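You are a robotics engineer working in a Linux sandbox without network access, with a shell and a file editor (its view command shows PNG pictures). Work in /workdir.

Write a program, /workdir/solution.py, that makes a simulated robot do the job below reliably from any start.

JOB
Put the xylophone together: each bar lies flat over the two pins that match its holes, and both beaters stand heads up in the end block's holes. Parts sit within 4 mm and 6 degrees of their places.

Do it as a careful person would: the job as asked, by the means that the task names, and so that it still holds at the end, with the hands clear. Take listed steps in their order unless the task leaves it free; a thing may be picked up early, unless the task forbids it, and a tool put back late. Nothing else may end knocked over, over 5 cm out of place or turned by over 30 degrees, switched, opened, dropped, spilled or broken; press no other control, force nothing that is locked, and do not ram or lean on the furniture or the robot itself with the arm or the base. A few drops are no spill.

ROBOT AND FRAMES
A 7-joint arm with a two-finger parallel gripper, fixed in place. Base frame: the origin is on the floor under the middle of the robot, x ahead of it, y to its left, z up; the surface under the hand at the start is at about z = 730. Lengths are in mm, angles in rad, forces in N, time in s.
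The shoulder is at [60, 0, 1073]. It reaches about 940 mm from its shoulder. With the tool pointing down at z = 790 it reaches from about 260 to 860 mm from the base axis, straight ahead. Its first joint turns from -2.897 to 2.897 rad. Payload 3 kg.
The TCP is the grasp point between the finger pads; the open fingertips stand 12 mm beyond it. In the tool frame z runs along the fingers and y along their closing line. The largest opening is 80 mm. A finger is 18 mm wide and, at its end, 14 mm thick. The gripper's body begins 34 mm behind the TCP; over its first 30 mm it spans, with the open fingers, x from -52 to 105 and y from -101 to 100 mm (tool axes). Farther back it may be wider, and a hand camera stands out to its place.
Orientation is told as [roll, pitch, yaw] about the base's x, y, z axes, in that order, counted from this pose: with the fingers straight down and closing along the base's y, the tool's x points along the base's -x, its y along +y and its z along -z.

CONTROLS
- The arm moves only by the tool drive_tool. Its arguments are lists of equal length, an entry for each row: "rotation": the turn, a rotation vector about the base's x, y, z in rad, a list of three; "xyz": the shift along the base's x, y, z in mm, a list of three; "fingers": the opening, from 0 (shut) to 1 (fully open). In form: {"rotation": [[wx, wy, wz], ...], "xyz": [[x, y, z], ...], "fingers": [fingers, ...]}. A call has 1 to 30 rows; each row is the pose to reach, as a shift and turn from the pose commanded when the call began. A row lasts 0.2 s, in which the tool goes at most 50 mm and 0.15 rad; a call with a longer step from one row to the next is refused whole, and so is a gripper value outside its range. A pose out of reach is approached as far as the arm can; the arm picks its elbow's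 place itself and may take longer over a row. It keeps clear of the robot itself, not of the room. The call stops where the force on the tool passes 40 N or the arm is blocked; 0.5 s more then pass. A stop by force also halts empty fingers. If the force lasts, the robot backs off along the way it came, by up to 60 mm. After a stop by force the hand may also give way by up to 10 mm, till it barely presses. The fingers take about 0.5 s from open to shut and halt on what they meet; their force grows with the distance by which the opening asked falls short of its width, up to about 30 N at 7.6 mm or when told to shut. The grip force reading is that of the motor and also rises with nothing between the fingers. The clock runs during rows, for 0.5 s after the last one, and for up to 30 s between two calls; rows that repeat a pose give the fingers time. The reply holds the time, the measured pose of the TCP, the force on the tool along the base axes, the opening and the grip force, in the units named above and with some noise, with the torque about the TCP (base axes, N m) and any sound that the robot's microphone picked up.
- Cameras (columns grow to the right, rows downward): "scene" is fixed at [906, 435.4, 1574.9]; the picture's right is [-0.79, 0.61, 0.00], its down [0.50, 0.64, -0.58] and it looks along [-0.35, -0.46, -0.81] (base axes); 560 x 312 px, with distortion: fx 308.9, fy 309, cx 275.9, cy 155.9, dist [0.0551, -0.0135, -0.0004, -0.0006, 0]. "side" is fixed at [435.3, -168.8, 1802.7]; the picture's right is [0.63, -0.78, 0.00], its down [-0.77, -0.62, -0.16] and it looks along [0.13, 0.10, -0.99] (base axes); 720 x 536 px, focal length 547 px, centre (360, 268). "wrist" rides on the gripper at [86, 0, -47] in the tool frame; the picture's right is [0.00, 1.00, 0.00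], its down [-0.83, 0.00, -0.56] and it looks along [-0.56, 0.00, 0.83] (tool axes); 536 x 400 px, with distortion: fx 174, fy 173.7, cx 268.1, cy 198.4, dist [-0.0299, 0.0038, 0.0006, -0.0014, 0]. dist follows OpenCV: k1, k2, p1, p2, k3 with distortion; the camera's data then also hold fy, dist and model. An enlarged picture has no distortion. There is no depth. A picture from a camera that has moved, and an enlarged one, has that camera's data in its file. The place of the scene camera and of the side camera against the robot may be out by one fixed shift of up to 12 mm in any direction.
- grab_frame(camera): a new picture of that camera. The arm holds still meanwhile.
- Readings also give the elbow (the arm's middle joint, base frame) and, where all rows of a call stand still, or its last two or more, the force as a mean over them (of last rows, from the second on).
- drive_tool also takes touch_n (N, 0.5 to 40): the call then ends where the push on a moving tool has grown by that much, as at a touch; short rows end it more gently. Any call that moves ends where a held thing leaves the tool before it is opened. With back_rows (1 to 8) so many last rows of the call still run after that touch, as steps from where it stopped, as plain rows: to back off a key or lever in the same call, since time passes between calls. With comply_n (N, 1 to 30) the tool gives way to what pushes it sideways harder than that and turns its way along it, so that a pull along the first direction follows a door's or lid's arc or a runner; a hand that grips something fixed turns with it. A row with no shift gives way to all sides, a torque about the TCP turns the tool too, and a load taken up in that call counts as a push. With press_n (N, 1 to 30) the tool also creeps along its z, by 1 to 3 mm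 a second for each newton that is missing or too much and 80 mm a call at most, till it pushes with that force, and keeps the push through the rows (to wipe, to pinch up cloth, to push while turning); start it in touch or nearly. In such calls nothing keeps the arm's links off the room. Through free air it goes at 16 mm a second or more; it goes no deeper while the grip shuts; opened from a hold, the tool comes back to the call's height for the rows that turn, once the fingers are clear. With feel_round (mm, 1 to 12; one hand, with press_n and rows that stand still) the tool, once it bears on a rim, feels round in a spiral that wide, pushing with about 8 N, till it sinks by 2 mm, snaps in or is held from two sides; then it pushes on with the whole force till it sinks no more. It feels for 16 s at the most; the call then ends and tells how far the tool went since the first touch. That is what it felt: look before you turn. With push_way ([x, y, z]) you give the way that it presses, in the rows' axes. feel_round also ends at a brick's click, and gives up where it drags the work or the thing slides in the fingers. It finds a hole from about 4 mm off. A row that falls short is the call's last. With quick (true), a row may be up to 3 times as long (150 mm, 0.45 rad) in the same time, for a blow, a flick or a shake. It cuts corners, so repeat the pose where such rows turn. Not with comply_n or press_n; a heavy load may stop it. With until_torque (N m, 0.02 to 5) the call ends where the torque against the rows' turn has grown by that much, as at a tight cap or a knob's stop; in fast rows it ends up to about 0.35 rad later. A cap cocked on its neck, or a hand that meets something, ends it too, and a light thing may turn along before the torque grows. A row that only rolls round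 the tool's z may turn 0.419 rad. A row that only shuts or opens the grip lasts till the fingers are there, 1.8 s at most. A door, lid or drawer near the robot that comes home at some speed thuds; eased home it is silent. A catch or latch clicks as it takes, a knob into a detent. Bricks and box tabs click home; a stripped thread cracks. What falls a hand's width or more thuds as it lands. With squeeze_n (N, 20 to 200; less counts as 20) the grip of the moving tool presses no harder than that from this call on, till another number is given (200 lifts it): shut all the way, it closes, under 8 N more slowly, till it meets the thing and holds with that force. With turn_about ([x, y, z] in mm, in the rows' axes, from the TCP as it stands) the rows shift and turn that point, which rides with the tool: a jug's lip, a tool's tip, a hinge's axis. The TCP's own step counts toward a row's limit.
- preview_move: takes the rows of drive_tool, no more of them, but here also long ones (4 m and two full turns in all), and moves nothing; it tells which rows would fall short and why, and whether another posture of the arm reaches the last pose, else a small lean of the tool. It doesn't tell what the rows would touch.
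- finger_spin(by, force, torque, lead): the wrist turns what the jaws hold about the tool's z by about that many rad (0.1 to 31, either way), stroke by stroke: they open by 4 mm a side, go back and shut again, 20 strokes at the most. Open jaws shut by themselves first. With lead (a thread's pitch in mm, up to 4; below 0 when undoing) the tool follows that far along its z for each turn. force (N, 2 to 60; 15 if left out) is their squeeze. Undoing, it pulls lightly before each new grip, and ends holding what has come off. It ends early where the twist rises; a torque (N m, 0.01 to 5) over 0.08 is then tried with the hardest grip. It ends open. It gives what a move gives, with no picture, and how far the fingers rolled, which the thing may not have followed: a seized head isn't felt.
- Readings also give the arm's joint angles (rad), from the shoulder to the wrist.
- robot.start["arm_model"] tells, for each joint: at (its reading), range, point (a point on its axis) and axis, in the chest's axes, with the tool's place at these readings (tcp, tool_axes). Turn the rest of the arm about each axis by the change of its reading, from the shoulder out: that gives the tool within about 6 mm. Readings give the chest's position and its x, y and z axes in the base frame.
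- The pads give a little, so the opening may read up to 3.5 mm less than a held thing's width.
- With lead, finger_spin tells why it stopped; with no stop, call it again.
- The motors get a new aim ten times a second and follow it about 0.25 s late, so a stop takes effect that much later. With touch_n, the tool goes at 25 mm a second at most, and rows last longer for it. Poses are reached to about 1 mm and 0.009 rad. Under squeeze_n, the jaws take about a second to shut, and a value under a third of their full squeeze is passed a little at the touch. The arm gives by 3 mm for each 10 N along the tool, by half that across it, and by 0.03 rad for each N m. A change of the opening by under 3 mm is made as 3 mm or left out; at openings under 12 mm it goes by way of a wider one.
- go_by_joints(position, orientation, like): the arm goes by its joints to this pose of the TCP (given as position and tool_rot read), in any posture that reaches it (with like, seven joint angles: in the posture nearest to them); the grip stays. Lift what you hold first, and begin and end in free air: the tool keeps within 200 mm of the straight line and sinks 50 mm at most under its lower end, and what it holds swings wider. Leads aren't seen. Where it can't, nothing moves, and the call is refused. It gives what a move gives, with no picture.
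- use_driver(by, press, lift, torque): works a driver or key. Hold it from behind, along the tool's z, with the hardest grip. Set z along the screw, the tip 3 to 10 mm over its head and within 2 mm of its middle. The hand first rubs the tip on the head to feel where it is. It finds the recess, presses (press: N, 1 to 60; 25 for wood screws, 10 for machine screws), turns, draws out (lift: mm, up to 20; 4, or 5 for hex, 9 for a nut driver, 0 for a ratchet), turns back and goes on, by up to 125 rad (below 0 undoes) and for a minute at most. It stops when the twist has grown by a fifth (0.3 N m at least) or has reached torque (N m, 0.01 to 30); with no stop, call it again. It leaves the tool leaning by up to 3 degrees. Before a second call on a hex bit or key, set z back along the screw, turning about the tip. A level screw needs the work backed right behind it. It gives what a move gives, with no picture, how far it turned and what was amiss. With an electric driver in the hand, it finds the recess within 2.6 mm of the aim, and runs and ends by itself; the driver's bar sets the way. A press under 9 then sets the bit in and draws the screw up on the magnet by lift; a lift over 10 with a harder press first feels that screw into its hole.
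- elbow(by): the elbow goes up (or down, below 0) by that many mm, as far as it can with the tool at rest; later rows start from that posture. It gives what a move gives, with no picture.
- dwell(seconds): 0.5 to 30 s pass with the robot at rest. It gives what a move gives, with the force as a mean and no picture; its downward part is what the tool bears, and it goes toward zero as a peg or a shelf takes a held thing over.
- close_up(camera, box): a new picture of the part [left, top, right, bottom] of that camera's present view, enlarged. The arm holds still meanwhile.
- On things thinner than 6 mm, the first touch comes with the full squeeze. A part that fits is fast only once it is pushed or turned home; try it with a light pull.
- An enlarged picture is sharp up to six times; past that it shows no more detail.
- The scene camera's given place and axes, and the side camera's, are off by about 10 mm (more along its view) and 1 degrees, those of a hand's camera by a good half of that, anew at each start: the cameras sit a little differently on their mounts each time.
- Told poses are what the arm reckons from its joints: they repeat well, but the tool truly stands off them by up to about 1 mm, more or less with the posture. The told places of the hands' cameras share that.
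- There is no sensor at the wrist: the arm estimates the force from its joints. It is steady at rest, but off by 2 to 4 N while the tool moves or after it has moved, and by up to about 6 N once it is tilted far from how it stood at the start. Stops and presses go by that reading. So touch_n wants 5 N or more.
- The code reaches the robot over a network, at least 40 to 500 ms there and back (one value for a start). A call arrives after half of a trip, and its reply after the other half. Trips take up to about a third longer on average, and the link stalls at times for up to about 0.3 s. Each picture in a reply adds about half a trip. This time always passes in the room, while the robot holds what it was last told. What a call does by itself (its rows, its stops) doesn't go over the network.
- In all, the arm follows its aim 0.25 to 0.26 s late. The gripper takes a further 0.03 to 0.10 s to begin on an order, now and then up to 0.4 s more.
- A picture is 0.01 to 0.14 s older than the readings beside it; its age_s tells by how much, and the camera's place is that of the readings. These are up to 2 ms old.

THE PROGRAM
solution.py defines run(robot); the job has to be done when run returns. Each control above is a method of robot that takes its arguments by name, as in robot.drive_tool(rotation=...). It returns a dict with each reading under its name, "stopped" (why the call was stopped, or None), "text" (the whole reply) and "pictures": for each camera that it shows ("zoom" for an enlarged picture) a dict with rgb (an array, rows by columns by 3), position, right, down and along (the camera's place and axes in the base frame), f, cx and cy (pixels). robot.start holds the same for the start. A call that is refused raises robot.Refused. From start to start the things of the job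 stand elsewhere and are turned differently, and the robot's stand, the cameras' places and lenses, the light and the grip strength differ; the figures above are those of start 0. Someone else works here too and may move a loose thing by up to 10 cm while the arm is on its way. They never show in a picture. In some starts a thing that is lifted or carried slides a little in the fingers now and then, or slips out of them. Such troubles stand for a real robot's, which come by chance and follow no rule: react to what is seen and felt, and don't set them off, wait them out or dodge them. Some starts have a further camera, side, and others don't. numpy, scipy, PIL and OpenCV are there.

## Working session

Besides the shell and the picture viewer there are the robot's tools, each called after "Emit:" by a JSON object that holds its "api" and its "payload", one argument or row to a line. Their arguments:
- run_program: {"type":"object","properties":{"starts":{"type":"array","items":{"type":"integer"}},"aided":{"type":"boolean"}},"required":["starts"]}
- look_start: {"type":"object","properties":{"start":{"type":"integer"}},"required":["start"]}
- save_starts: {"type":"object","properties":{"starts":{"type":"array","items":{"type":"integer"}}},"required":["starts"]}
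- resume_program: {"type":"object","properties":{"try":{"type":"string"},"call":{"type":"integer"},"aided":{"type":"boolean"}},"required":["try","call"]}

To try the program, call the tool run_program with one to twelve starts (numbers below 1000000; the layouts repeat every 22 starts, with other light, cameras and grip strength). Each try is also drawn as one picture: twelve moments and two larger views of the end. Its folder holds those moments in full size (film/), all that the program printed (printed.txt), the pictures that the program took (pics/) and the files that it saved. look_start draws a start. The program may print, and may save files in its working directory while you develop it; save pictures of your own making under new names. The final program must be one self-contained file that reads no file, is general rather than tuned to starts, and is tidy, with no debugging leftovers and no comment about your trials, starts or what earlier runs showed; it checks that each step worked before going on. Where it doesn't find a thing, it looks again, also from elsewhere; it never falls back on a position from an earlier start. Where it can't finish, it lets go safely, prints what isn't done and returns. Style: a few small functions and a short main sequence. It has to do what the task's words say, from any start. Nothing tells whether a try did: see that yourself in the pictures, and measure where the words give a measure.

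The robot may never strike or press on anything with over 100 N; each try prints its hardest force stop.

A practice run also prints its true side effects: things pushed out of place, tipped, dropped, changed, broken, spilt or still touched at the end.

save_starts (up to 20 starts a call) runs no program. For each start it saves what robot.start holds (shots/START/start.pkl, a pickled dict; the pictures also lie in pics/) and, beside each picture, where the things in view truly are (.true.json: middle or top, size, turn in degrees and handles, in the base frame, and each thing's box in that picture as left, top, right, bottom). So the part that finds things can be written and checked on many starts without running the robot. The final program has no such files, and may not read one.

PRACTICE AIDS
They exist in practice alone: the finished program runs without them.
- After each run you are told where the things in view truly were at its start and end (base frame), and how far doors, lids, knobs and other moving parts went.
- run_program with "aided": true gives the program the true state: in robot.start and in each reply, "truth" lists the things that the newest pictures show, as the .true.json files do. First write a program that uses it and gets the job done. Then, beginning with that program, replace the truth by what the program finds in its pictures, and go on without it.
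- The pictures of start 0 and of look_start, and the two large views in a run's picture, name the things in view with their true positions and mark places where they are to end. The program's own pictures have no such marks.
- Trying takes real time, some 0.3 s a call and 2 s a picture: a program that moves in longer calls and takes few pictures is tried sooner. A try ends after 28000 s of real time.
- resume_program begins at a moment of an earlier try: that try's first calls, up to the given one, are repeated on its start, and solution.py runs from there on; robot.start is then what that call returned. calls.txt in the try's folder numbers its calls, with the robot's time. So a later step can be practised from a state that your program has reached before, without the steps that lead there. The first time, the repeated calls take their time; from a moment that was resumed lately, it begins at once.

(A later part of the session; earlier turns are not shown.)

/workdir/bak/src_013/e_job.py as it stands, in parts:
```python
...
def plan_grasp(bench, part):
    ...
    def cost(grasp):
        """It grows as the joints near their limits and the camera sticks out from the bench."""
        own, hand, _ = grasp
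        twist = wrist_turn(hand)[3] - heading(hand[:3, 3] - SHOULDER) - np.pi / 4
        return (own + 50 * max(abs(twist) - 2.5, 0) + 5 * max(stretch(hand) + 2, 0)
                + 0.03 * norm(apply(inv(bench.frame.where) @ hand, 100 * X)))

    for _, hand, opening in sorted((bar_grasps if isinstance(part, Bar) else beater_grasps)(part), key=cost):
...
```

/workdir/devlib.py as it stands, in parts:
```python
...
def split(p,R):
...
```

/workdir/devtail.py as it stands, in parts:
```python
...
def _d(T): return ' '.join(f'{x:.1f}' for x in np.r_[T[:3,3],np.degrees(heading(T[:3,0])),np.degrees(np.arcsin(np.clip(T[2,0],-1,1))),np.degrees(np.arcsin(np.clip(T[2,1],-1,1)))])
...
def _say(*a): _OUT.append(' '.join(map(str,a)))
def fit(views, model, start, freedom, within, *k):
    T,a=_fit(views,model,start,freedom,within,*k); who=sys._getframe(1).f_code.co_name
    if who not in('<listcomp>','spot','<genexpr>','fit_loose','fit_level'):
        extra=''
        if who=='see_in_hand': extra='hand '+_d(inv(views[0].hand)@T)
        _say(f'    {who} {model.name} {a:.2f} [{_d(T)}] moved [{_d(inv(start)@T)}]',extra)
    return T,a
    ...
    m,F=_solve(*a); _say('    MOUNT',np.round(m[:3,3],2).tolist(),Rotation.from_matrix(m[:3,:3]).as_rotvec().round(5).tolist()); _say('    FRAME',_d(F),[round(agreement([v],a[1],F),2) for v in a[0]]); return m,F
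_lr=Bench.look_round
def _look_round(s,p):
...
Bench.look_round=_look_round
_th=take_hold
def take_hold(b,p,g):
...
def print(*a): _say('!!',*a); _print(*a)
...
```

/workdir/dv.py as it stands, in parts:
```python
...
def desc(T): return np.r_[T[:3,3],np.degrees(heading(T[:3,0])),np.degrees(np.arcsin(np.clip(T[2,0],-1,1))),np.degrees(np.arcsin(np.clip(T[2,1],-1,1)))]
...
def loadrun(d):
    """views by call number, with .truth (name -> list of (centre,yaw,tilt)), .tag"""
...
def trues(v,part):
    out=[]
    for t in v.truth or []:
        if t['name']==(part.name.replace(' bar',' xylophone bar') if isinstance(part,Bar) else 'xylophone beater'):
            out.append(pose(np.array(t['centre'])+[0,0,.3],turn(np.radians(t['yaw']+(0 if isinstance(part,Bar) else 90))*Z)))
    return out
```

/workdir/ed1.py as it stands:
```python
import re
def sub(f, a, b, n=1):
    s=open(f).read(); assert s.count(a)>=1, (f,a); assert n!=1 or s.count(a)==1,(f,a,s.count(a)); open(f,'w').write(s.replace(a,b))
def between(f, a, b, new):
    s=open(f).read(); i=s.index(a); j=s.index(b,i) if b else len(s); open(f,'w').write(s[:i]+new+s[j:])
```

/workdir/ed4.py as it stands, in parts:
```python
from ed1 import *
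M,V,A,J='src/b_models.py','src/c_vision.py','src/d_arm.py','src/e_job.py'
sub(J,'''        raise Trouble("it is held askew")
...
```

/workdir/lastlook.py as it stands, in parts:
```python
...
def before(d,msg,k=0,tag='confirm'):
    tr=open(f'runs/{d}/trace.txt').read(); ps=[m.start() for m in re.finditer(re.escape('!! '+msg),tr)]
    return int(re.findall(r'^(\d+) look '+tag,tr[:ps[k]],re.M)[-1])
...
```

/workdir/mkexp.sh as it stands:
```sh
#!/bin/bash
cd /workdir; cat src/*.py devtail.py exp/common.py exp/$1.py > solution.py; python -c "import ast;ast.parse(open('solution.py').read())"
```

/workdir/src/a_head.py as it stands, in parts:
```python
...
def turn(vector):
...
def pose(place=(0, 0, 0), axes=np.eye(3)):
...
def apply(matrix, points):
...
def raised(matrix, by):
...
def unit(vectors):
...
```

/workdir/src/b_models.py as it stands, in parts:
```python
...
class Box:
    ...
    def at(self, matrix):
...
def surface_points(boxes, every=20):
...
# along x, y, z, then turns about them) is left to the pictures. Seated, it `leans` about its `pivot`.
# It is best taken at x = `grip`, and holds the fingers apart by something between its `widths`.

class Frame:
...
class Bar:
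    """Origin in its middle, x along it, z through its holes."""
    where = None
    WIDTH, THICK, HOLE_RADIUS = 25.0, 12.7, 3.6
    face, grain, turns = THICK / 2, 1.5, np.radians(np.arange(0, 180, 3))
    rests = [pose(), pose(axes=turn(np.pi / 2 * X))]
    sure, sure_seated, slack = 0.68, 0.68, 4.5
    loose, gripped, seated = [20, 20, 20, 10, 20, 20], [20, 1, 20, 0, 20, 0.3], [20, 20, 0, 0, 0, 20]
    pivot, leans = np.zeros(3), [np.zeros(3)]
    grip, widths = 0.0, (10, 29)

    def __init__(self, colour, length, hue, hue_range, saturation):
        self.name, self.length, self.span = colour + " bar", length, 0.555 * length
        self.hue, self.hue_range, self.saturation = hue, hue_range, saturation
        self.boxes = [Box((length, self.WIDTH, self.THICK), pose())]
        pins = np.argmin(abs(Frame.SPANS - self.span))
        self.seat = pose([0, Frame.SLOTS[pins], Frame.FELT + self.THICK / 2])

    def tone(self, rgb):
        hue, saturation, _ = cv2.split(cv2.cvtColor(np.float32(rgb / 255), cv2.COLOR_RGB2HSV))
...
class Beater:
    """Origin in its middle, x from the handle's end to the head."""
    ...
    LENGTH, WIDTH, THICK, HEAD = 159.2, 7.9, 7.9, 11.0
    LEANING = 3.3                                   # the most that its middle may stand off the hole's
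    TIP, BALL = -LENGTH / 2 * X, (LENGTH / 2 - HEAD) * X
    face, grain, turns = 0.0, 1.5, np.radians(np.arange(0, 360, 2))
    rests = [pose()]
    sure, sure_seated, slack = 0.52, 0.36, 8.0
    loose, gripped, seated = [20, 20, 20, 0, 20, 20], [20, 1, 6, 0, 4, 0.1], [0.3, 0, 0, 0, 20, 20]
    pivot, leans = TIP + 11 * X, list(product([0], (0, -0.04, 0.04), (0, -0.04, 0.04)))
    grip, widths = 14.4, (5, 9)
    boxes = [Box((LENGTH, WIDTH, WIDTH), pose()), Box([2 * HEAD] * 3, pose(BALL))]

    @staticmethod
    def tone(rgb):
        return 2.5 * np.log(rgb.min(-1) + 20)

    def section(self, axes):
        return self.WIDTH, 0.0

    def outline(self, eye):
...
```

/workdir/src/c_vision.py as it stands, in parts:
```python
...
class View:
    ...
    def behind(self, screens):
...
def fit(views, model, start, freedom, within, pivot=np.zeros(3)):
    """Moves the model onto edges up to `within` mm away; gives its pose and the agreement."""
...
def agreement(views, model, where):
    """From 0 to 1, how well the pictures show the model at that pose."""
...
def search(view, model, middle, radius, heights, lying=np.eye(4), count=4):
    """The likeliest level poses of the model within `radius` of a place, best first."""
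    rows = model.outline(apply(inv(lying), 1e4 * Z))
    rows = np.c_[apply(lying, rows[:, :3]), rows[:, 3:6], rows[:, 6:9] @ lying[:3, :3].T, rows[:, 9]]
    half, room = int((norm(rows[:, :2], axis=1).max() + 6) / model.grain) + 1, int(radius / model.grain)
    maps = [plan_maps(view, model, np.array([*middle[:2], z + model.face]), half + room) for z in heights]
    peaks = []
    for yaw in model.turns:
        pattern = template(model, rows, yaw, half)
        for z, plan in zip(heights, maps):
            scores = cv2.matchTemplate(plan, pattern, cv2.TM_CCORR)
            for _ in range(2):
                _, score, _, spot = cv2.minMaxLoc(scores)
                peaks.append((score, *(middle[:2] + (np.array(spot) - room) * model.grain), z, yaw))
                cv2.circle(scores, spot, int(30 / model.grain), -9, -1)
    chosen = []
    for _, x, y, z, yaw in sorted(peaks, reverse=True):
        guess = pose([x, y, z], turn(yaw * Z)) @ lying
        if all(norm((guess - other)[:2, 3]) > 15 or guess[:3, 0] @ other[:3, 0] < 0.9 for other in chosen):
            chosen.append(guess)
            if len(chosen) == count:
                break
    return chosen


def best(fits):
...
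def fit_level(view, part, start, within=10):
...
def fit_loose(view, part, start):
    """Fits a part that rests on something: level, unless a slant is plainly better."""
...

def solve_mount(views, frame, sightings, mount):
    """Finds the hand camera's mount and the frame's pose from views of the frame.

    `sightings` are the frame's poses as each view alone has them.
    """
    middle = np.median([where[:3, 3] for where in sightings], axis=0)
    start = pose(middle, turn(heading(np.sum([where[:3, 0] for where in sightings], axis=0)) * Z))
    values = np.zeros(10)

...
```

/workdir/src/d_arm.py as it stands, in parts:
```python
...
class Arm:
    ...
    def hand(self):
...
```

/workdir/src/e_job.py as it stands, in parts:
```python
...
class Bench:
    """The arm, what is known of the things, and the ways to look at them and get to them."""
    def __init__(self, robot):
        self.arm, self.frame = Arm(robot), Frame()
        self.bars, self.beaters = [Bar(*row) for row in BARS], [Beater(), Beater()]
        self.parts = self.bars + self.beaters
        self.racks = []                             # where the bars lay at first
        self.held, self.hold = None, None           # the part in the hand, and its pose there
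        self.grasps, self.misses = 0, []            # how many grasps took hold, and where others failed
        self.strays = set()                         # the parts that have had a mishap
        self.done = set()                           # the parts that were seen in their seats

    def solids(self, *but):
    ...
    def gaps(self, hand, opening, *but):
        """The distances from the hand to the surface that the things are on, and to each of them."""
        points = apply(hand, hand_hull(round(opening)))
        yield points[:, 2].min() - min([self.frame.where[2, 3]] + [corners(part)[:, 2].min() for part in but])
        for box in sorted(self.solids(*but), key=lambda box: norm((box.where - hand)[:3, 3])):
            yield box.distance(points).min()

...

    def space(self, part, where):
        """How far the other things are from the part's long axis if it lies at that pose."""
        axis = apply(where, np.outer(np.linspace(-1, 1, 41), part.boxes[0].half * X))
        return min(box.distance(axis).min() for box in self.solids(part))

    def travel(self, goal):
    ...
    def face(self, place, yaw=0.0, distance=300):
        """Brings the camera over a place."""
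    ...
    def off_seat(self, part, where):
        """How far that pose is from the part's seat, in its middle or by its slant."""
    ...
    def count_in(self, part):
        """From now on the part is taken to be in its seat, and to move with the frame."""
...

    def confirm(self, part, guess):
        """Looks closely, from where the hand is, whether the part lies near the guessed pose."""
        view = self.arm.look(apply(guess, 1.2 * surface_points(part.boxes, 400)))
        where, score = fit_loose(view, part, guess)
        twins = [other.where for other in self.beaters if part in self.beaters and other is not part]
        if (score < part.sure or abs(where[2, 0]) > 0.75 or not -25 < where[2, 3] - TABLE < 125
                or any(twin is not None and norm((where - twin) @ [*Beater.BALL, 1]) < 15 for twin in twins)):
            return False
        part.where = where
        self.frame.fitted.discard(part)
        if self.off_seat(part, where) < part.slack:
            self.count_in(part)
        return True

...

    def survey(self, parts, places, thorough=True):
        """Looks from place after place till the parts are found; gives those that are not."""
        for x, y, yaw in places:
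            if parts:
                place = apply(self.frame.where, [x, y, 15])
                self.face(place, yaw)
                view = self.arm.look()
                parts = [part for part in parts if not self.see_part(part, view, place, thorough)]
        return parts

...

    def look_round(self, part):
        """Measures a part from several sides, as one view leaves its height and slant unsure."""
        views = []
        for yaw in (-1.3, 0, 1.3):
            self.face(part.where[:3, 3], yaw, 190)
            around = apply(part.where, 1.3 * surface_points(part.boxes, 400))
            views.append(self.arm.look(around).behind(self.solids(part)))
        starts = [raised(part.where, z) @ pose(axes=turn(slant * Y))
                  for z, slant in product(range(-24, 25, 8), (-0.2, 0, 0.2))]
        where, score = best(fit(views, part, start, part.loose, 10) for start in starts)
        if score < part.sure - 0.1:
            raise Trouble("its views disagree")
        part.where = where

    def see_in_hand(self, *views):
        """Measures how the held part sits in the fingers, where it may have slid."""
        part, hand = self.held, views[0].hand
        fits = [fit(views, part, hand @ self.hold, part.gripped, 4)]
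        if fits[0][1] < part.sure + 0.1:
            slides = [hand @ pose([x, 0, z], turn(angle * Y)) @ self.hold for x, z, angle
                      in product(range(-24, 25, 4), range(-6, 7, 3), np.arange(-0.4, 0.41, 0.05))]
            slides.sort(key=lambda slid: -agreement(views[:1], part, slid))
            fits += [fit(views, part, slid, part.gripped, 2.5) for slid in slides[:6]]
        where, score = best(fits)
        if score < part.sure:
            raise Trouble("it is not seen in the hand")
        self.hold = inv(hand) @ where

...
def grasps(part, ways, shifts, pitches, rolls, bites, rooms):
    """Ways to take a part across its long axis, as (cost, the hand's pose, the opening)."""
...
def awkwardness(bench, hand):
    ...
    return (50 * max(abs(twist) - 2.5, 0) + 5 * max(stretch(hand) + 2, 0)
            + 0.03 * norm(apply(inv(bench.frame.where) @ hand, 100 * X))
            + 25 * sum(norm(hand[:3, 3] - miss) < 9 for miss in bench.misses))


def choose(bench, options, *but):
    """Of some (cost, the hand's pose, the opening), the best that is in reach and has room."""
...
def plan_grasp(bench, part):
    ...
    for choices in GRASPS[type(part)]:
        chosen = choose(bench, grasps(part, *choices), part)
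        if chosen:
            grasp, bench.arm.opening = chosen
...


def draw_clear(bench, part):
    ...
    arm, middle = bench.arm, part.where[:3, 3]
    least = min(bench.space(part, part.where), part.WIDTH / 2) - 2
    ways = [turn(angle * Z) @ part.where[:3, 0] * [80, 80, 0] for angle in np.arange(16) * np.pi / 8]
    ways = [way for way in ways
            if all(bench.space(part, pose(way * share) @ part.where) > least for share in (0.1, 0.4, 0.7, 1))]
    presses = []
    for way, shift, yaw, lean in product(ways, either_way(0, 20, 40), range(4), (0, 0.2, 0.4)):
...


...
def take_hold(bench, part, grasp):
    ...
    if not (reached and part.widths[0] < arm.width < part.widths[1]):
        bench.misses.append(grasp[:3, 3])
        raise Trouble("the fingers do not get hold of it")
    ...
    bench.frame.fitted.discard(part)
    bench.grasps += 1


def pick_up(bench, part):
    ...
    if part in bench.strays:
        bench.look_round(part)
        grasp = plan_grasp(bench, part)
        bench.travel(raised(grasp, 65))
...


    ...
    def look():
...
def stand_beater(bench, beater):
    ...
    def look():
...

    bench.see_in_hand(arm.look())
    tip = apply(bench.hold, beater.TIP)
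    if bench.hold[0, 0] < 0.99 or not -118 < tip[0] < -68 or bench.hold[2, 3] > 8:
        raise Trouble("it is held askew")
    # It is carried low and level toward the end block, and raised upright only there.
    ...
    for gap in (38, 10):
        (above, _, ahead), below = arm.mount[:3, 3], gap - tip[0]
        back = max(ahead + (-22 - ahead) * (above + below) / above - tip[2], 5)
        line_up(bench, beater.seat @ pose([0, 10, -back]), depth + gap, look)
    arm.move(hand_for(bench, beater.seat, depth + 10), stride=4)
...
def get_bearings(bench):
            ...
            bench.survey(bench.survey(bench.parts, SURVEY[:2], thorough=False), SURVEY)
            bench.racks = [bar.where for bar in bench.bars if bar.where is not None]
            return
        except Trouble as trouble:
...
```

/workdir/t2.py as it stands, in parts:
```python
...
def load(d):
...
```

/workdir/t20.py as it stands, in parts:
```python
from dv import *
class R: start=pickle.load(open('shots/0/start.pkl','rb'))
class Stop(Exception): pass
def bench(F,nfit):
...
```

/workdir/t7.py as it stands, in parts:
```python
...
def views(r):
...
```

View /workdir/m.png

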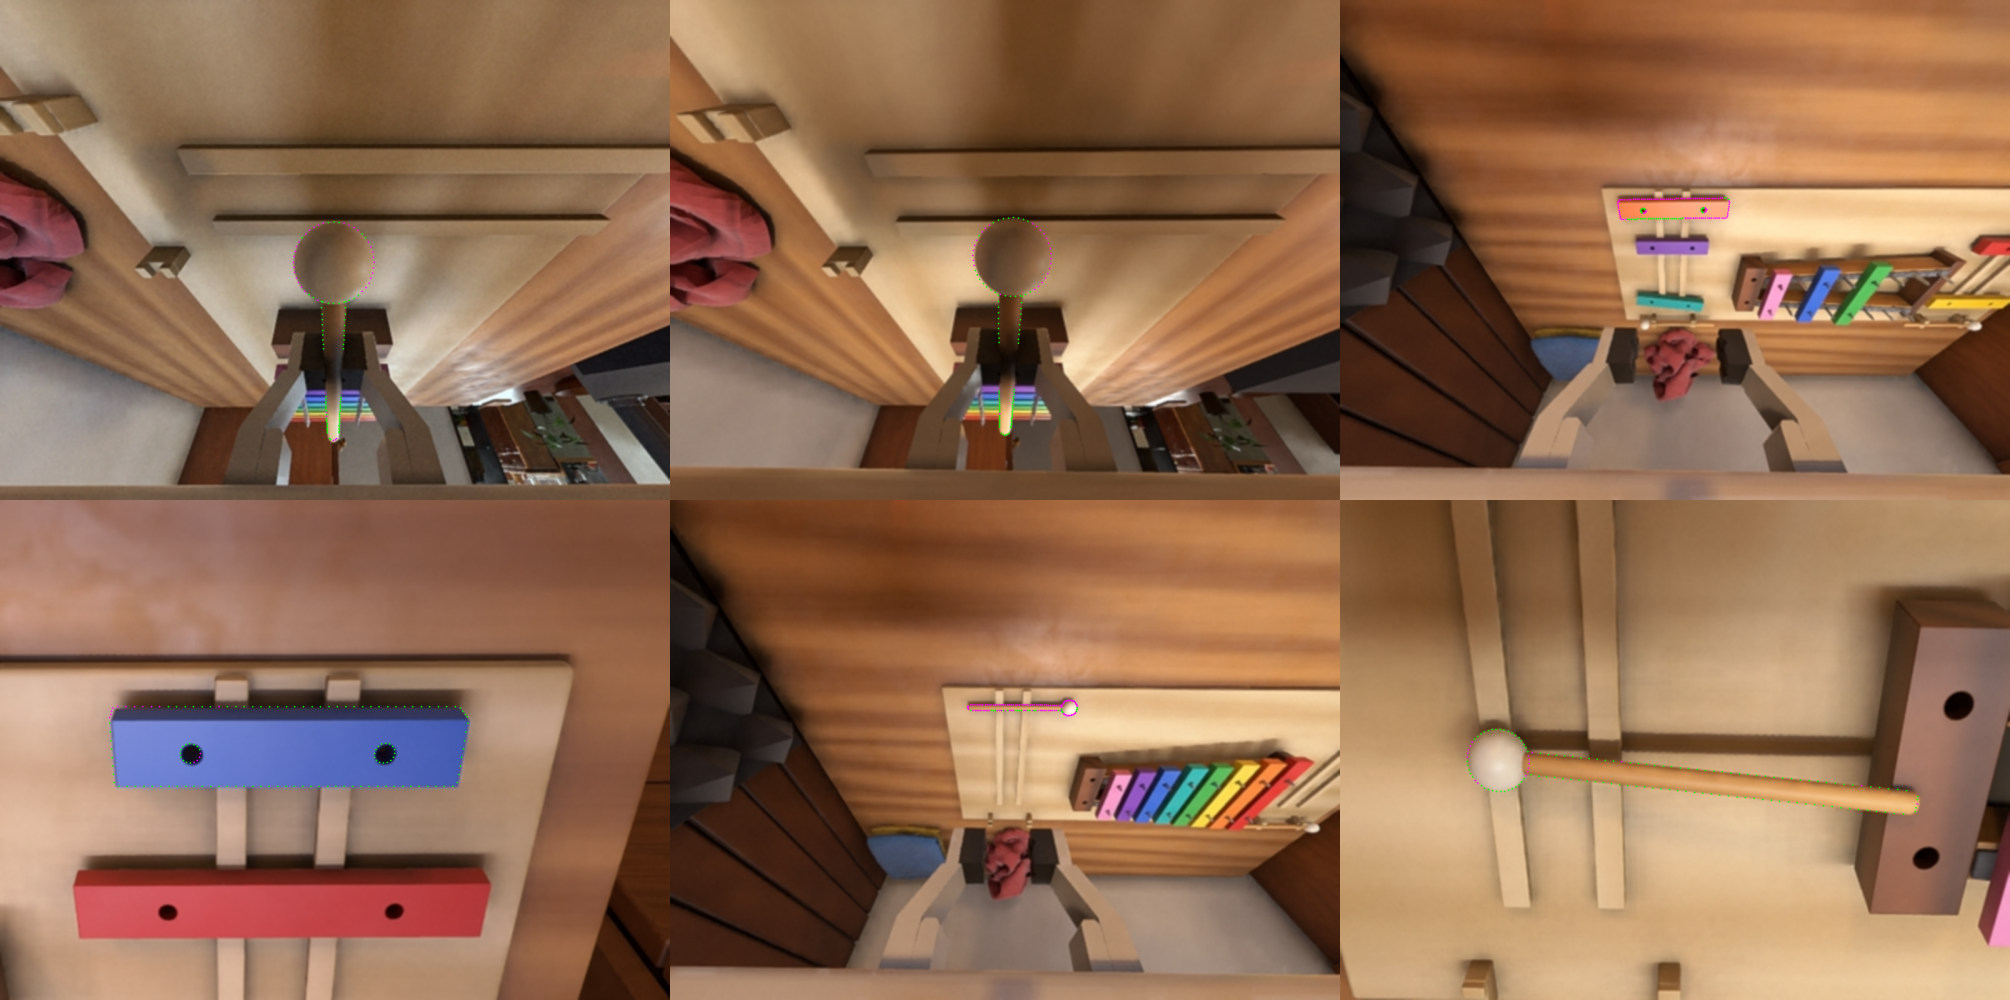

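```bash
cd /workdir; cat > ed5.py <<'E'
from ed1 import *
M,V,A,J='src/b_models.py','src/c_vision.py','src/d_arm.py','src/e_job.py'
sub(M,'''    grip, widths = 0.0, (10, 29)
''','''    grip, widths = 0.0, (10, 29)
    supports = [Box((12, 60, 7), pose([x, 0, -9.9])) for x in (-20, 20)]
''')
sub(M,'''    grip, widths = 14.4, (5, 9)
''','''    grip, widths = 14.4, (5, 9)
    supports = [Box((10, 22, 24), pose([x, 0, -8])) for x in (-34.6, 49.4)]
''')
sub(M,"holds the fingers apart by something between its `widths`.","holds the fingers apart by something between its `widths`.\n# At first it lies on its `supports`: the rails of a rack, or a cradle.")
sub(V,'''def solve_mount(''','''def lookalikes(view, where):
    """Poses, nearer or farther and more or less slanted, that look much the same in the view."""
    sight = unit((where - view.camera)[:3, 3])
    across = unit(np.cross(sight, where[:3, 0]))
    return [pose(where[:3, 3] + far * sight, turn(slant * across) @ where[:3, :3])
            for far, slant in product(range(-24, 25, 12), (-0.2, 0, 0.2))]


def solve_mount(''')
sub(J,'''        self.racks = []                             # where the bars lay at first
''','''        self.racks, self.supports = [], []          # where the bars lay at first, and what parts lay on
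''')
sub(J,"for box in sorted(self.solids(*but), key=","for box in sorted(self.solids(*but) + self.supports, key=")
sub(J,'''    def space(self, part, where):
''','''    def space(self, part, where, more=()):
''')
sub(J,"for box in self.solids(part))\n","for box in [*self.solids(part), *more])\n")
sub(J,"bench.space(part, part.where), part.WIDTH / 2) - 2","bench.space(part, part.where, bench.supports), part.WIDTH / 2) - 2")
sub(J,'''    ways = [way for way in ways
            if all(bench.space(part, pose(way * share) @ part.where) > least for share in (0.1, 0.4, 0.7, 1))]
''','''    ways = [way for way in ways if all(bench.space(part, pose(shift) @ part.where, bench.supports) > least
                                       for shift in np.linspace(way / 10, way, 10))]
''')
between(J,'    def confirm(','    def survey(','''    def may_lie(self, part, where):
        """Whether the part can be at that pose: resting on the bench, and not where its twin is."""
        twins = [other.where for other in self.parts
                 if other.name == part.name and other is not part and other.where is not None]
        return (abs(where[2, 0]) < 0.75 and -18 < (where - self.frame.where)[2, 3] < 85
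                and all(norm((where - twin) @ [*Beater.BALL, 1]) > 15 for twin in twins))

    def candidates(self, part, view, middle, radius, thorough):
        """What in the picture may be the part, best first; if `thorough`, lying anyhow and anywhere."""
        heights = self.frame.where[2, 3] + np.array([-2, 15, 32, 50, 70] if thorough else [15])
        guesses = [guess for lying in (part.rests if thorough else part.rests[:1])
                   for guess in search(view, part, middle, radius, heights, lying)]
        fits = [fit_level(view, part, guess) for guess in guesses]
        if thorough:
            fits += [fit([view], part, guess, part.loose, 6) for guess in guesses]
        return sorted((found for found in fits if self.may_lie(part, found[0])), key=lambda found: -found[1])

    def confirm(self, part, guess, thorough=False):
        """Looks closely, from where the hand is, whether the part lies near the guessed pose."""
        view = self.arm.look(apply(guess, 1.2 * surface_points(part.boxes, 400)))
        fits = [fit_loose(view, part, guess)]
        if thorough:
            fits += self.candidates(part, view, guess[:3, 3], 50, True)
            fits += [fit([view], part, alike, part.loose, 4) for alike in lookalikes(view, best(fits)[0])]
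        where, score = best((where, score * self.may_lie(part, where)) for where, score in fits)
        if score < part.sure:
            return False
        part.where = where
        self.frame.fitted.discard(part)
        if self.off_seat(part, where) < part.slack:
            self.count_in(part)
        return True

    def see_part(self, part, view, middle, thorough):
        """Searches the picture for the part, and looks closely at what may be it."""
        return any(self.confirm(part, where, thorough) for where, score
                   in self.candidates(part, view, middle, 210, thorough)[:3] if score > 0.6 * part.sure)

''')
between(J,'        starts = [raised(part.where, z)','        if score < part.sure - 0.1','''        starts = lookalikes(views[1], part.where)
        where, score = best(fit(views, part, start, part.loose, reach) for start in starts for reach in (4, 10))
''')
sub(J,'''    bench.see_in_hand(arm.look())
    tip = apply(bench.hold, beater.TIP)
    if bench.hold[0, 0] < 0.99 or not -118 < tip[0] < -68 or bench.hold[2, 3] > 8:
''','''    if bench.hold[0, 0] < 0.99 or not -35 < bench.hold[0, 3] < 12 or bench.hold[2, 3] > 7:
''')
sub(J,'''        (above, _, ahead), below = arm.mount[:3, 3], gap - tip[0]
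        back = max(ahead + (-22 - ahead) * (above + below) / above - tip[2], 5)
''','''        (above, _, ahead), tip = arm.mount[:3, 3], apply(bench.hold, beater.TIP)
        back = max(ahead + (-22 - ahead) * (above + gap - tip[0]) / above - tip[2], 5)
''')
sub(J,'''            bench.racks = [bar.where for bar in bench.bars if bar.where is not None]
''','''            found = [part for part in bench.parts if part.where is not None]
            bench.racks = [part.where for part in found if part in bench.bars]
            bench.supports = [box.at(part.where) for part in found for box in part.supports]
''')
sub(J,'''            + 0.03 * norm(apply(inv(bench.frame.where) @ hand, 100 * X))
            + 25 * sum(norm(hand[:3, 3] - miss) < 9 for miss in bench.misses))
''','''            + 0.03 * norm(apply(inv(bench.frame.where) @ hand, 100 * X)))
''')
sub(J,'''        chosen = choose(bench, grasps(part, *choices), part)
''','''        untried = [option for option in grasps(part, *choices)
                   if all(norm((option[1] - miss)[:2, 3]) > 6 for miss in bench.misses)]
        chosen = choose(bench, untried, part)
''')
sub(J,"bench.misses.append(grasp[:3, 3])","bench.misses.append(grasp)")
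sub(J,"    bench.grasps += 1\n","    bench.grasps, bench.misses = bench.grasps + 1, []\n")
sub(J,"# how many grasps took hold, and where others failed","# how many grasps took hold; those that failed since")
E
python ed5.py; cat > t23.py <<'E'
# offline: thorough confirm + look_round on recorded views, against the truth
from dv import *
import types
class R: start=pickle.load(open('shots/0/start.pkl','rb'))
def truth_at(V,tags,n,name):
    best_=None
    for k in range(n,max(n-14,0),-1):
        if k in tags:
            ts=[t for t in V[k].truth or [] if t['name']==name]
            if ts: return ts
    return []
for d in sys.argv[1:]:
    V,tags,m,F=loadrun('runs/'+d); tr=open(f'runs/{d}/trace.txt').read()
    ns=[n for n in tags if tags[n].startswith('look_round')]
    for i in range(0,len(ns),3):
        c=max(n for n in tags if n<ns[i] and tags[n].startswith('confirm'))
        mm=re.search(rf'^{c} look.*?^conf\s+loose (\w+(?: bar)?) (\S+) \[(.*?)\] from \[(.*?)\]',tr,re.S|re.M)
        g=list(map(float,mm[4].split())); g=pose(g[:3],turn(np.radians(g[3])*Z)@turn(-np.radians(g[4])*Y)@turn(np.radians(g[5])*X))
        b=Bench(R); b.frame.where=F; p=[p for p in b.parts if p.name==mm[1]][0]
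        q=[V[c]]+[V[n] for n in ns[i:i+3]]; b.arm.look=lambda *a:q.pop(0); b.face=lambda *a:None; b.solids=lambda *a:[]
        t=time.time(); ok=b.confirm(p,g,True); t1=time.time()-t
        T=truth_at(V,tags,ns[i+2],p.name.replace(' bar',' xylophone bar') if 'bar' in p.name else 'xylophone beater')
        if not ok: print(d,c,p.name,'NOT CONFIRMED'); continue
        T=min(T,key=lambda t:norm(np.array(t['centre'])-p.where[:3,3])) if T else dict(centre=[0,0,0],tilt=0)
        w0=p.where; s0=agreement([V[c]],p,w0); t=time.time()
        try: b.look_round(p); r=''
        except Trouble: r='DISAGREE'
        print(d[4:],c,p.name,f'{s0:.2f}',(w0[:3,3]-T['centre']).round(),'->',[round(agreement([V[n]],p,p.where),2) for n in ns[i:i+3]],(p.where[:3,3]-T['centre']).round(),desc(p.where)[4:].round(),T['tilt'],r,round(t1),round(time.time()-t))
E
(python t23.py 022_start6 022_start10 > /tmp/a.txt &  python t23.py 022_start11 022_start12 > /tmp/b.txt; wait); cat /tmp/a.txt /tmp/b.txt
```

```text
start6 69 blue bar 1.00 [0. 0. 0.] -> [0.99, 1.0, 0.96] [-0. -0.  0.] [-0. -1.] 0  2 2
start6 101 green bar 1.00 [-0.  0.  0.] -> [1.0, 1.0, 1.0] [-0. -0.  0.] [-0. -1.] 0  3 2
start6 148 purple bar 0.99 [-1.  1.  0.] -> [0.96, 1.0, 0.96] [-1.  0.  0.] [-0. -0.] 0  2 2
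start6 195 yellow bar 1.00 [-0.  0. -0.] -> [1.0, 1.0, 0.84] [-0.  0.  0.] [ 0. -1.] 0  3 2
start6 241 beater 0.71 [  3.   4. -11.] -> [0.9, 0.9, 0.81] [ 1. -0. -0.] [-10.   0.] 100  3 2
start6 264 beater 0.81 [-2. -0.  1.] -> [0.72, 0.83, 0.67] [-1.  1. -0.] [-0. -0.] 90  3 2
start6 280 beater 0.83 [-2.  0.  1.] -> [0.69, 0.85, 0.71] [-1.  1. -0.] [0. 0.] 90  3 2
start6 325 beater 0.83 [-14.  -5.  21.] -> [0.88, 0.77, 0.52] [-1.  0. -0.] [-0.  0.] 90  3 2
start10 53 pink bar 0.91 [ 1.  0. -1.] -> [0.93, 0.7, 0.94] [ 1. -1.  1.] [ 0. -2.] 0  3 2
start10 114 orange bar 0.95 [ 0. -1. -0.] -> [0.96, 0.79, 1.0] [0. 0. 1.] [-0. -1.] 0  3 2
start10 135 orange bar 0.89 [ 0. -1.  0.] -> [0.89, 0.98, 0.74] [ 0. -1.  0.] [-0.  0.] 0  3 2
start10 152 orange bar 1.00 [ 0. -0.  1.] -> [0.91, 1.0, 1.0] [ 0. -0.  1.] [-0. -1.] 0  3 2
start10 185 purple bar 0.93 [-0.  0.  1.] -> [0.93, 0.97, 0.95] [ 0. -0.  0.] [ 0. -1.] 0  2 2
start10 247 red bar 0.98 [-0. -0.  0.] -> [0.98, 1.0, 0.98] [-0.  0.  0.] [-0. -0.] 0  3 2
start10 283 beater 0.65 [-51. -59.  31.] -> [0.12, 0.14, 0.09] [-51. -59.  31.] [-40.  -3.] 100 DISAGREE 3 2
start10 293 beater 0.85 [  8.  -1. -11.] -> [0.71, 0.9, 0.62] [ 1. -1.  1.] [-10.   1.] 100  3 2
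start10 316 beater 0.65 [-15.  24.  36.] -> [0.1, 0.46, 0.1] [-15.  24.  36.] [-40.  -6.] 90 DISAGREE 3 2
start10 343 beater 0.81 [-0.  1. -1.] -> [0.68, 0.69, 0.6] [0. 1. 0.] [-0. -0.] 90  3 2
start10 375 beater 0.81 [-0.  1. -0.] -> [0.65, 0.62, 0.6] [0. 1. 0.] [0. 0.] 90  3 2
start10 396 beater 0.73 [-1.  1.  5.] -> [0.71, 0.67, 0.65] [0. 0. 0.] [0. 0.] 90  3 2
start10 468 beater 0.83 [1. 1. 1.] -> [0.71, 0.92, 0.88] [1. 0. 1.] [17.  0.] 73  3 2
start11 80 blue bar 0.91 [ 4. -0. -7.] -> [0.96, 0.96, 0.83] [-0.  0.  1.] [-0. -1.] 0  2 2
start11 114 green bar 1.00 [0. 1. 1.] -> [0.97, 0.99, 0.96] [1. 1. 1.] [-3. -1.] 3  3 2
start11 160 purple bar 0.94 [0. 1. 0.] -> [0.95, 1.0, 0.93] [0. 0. 2.] [ 0. -3.] 0  2 2
start11 221 red bar 1.00 [-0.  1.  1.] -> [1.0, 0.89, 0.98] [-0.  1.  1.] [ 0. -0.] 0  3 2
start11 236 red bar 0.96 [ 2.  1. -4.] -> [0.99, 0.88, 0.98] [-0.  1.  1.] [ 0. -1.] 0  3 2
start11 251 red bar 0.98 [ 2.  0. -4.] -> [1.0, 0.89, 0.98] [-0.  1.  1.] [ 0. -0.] 0  3 2
start11 284 beater 0.90 [0. 1. 2.] -> [0.88, 0.88, 0.77] [0. 1. 1.] [-0. -0.] 90  3 2
start11 329 beater 0.79 [ 4. -1. -8.] -> [0.67, 0.82, 0.83] [0. 0. 1.] [ 0. -1.] 90  3 2
start12 67 pink bar 0.94 [ 2.  1. -2.] -> [0.87, 0.81, 0.95] [ 0. -0.  0.] [-0. 90.] 90  2 2
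start12 90 pink bar 0.91 [ 0.  1. -1.] -> [0.93, 0.85, 0.92] [0. 0. 0.] [-0. -1.] 180  3 2
start12 125 blue bar 1.00 [ 1.  0. -0.] -> [0.72, 1.0, 0.9] [ 0.  0. -0.] [ 0. -1.] 0  3 2
start12 135 blue bar 1.00 [0. 0. 0.] -> [0.79, 0.99, 0.93] [0. 0. 1.] [ 0. -2.] 0  2 2
start12 145 blue bar 1.00 [ 0.  0. -0.] -> [0.9, 1.0, 1.0] [ 0.  0. -0.] [-0. -1.] 0  2 2
start12 178 green bar 1.00 [ 0.  0. -0.] -> [1.0, 1.0, 1.0] [ 1.  0. -0.] [-0. -1.] 0  3 2
start12 213 orange bar 0.99 [ 0.  0. -0.] -> [1.0, 1.0, 0.98] [-0. -0.  0.] [ 19. -10.] 22  3 2
start12 262 teal bar 0.99 [ 0.  1. -1.] -> [0.72, 0.92, 0.99] [ 1.  0. -0.] [ 0. -2.] 0  3 2
start12 347 beater 0.94 [ 0. -0. -1.] -> [0.77, 0.9, 0.82] [ 0. -0. -1.] [0. 0.] 90  3 2
start12 362 beater 0.81 [ 2. -1. -4.] -> [0.81, 0.9, 0.82] [ 0. -0. -1.] [ 0. -0.] 90  3 2
start12 408 beater 0.85 [  9.   6. -20.] -> [0.83, 0.9, 0.77] [ 0.  1. -0.] [3. 0.] 87  3 2
start12 424 beater 0.92 [ 3.  4. -7.] -> [0.84, 0.9, 0.66] [ 0.  1. -1.] [ 3. -0.] 87  3 2
```

```bash
cd /workdir; cat > ed6.py <<'E'
from ed1 import *
M,V,A,J='src/b_models.py','src/c_vision.py','src/d_arm.py','src/e_job.py'
between(J,'    def confirm(','    def survey(','''    def move_part(self, part, fits):
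        """Takes over the best of some fitted poses of the part if it is sure enough."""
        where, score = best((where, score * self.may_lie(part, where)) for where, score in fits)
        if score > part.sure:
            part.where = where
            self.frame.fitted.discard(part)
            if self.off_seat(part, where) < part.slack:
                self.count_in(part)
        return score > part.sure

    def confirm(self, part, guess):
        """Looks closely, from where the hand is, whether the part lies near the guessed pose."""
        view = self.arm.look(apply(guess, 1.2 * surface_points(part.boxes, 400)))
        return self.move_part(part, [fit_loose(view, part, guess)])

    def look_round(self, part, guess):
        """Seeks the part from nearer and from three sides, as one view leaves its slant unsure."""
        self.face(guess[:3, 3], 0, 190)
        views = [self.arm.look(guess[:3, 3] + 120 * np.array([X, -X, Y, -Y]))]
        found = [where for where, score in self.candidates(part, views[0], guess[:3, 3], 100, True)
                 if score > 0.8 * part.sure]
        if not found:
            return False
        for yaw in (-1.3, 1.3):
            self.face(found[0][:3, 3], yaw, 190)
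            views.append(self.arm.look(apply(found[0], 1.4 * surface_points(part.boxes, 400))))
        views = [view.behind(self.solids(part)) for view in views]
        starts = [alike for where in found[:4] for alike in lookalikes(views[0], where)]
        return self.move_part(part, [fit(views, part, start, part.loose, 6) for start in starts])

    def see_part(self, part, view, middle, thorough):
        """Searches the picture for the part, and looks closely at what may be it."""
        return any((self.look_round if thorough else self.confirm)(part, where) for where, score
                   in self.candidates(part, view, middle, 210, thorough)[:3] if score > 0.6 * part.sure)

''')
between(J,'''    def look_round(self, part):''','    def see_in_hand','')
sub(J,'''        bench.look_round(part)
''','')
sub(J,'''        return sorted((found for found in fits if self.may_lie(part, found[0])), key=lambda found: -found[1])
''','''        chosen = []
        for where, score in sorted(fits, key=lambda found: -found[1]):
            if self.may_lie(part, where) and all(norm((where - other)[:3, 3]) > 8 for other, _ in chosen):
                chosen.append((where, score))
        return chosen
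''')
s=open('devtail.py').read()
i=s.index('_lr=Bench.look_round'); j=s.index('_th=take_hold')
s=s[:i]+'''_mp=Bench.move_part
def _move_part(s,p,fits):
    w,sc=best(fits); r=_mp(s,p,fits)
    if len(fits)>1: _say('    ROUND',p.name,r,f'{sc:.2f}',_d(w))
    return r
Bench.move_part=_move_part
'''+s[j:]
s=s.replace("'fit_loose','fit_level')","'fit_loose','fit_level','look_round','candidates')")
open('devtail.py','w').write(s)
E
python ed6.py; sed -i 's/SEED=1/SEED=2/' exp/drop.py; ./mkexp.sh drop; python t20.py | head -12; sed -n '/def pick_up/,/def put_back/p' src/e_job.py
```

```text
pink bar 0 hold [0.   0.   9.35 0.   0.   0.  ] roll 0.0 43.0 0.03
blue bar 0 hold [  0.     0.     9.35 180.     0.     0.  ] roll 0.0 43.0 0.03
green bar 0 hold [0.   0.   9.35 0.   0.   0.  ] roll 0.0 43.0 0.03
orange bar 0 hold [  0.     0.     9.35 180.     0.     0.  ] roll 0.0 43.0 0.03
purple bar 0 hold [0.   0.   9.35 0.   0.   0.  ] roll 0.0 43.0 0.03
teal bar 0 hold [  0.     0.     9.35 180.     0.     0.  ] roll 0.0 43.0 0.03
yellow bar 0 hold [-0.16  0.    9.35  0.   -3.44  0.  ] roll 0.0 43.0 0.03
red bar 0 hold [  0.     0.     9.35 180.     0.     0.  ] roll 0.0 43.0 0.03
beater 0 hold [-14.4   0.    1.    0.    0.    0. ] roll 0.0 16.9 0.03
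beater 0 hold [-6.4  -0.    1.    0.    0.   22.92] roll -23.0 16.9 0.02
  back 0 0 [-145.   -295.     11.25  -90.      0.      0.  ] 0.03
  back 0 0.5 [-145.   -295.     11.25  -90.      0.      0.  ] 0.03
def pick_up(bench, part):
    arm = bench.arm
    if part in bench.strays:
        grasp = plan_grasp(bench, part)
        bench.travel(raised(grasp, 65))
    else:
        grasp = hover_over(bench, part)
    arm.move(grasp @ pose(-24 * Z))
    take_hold(bench, part, grasp)
    arm.move(raised(grasp, 50), stride=12)


def put_back(bench):
```

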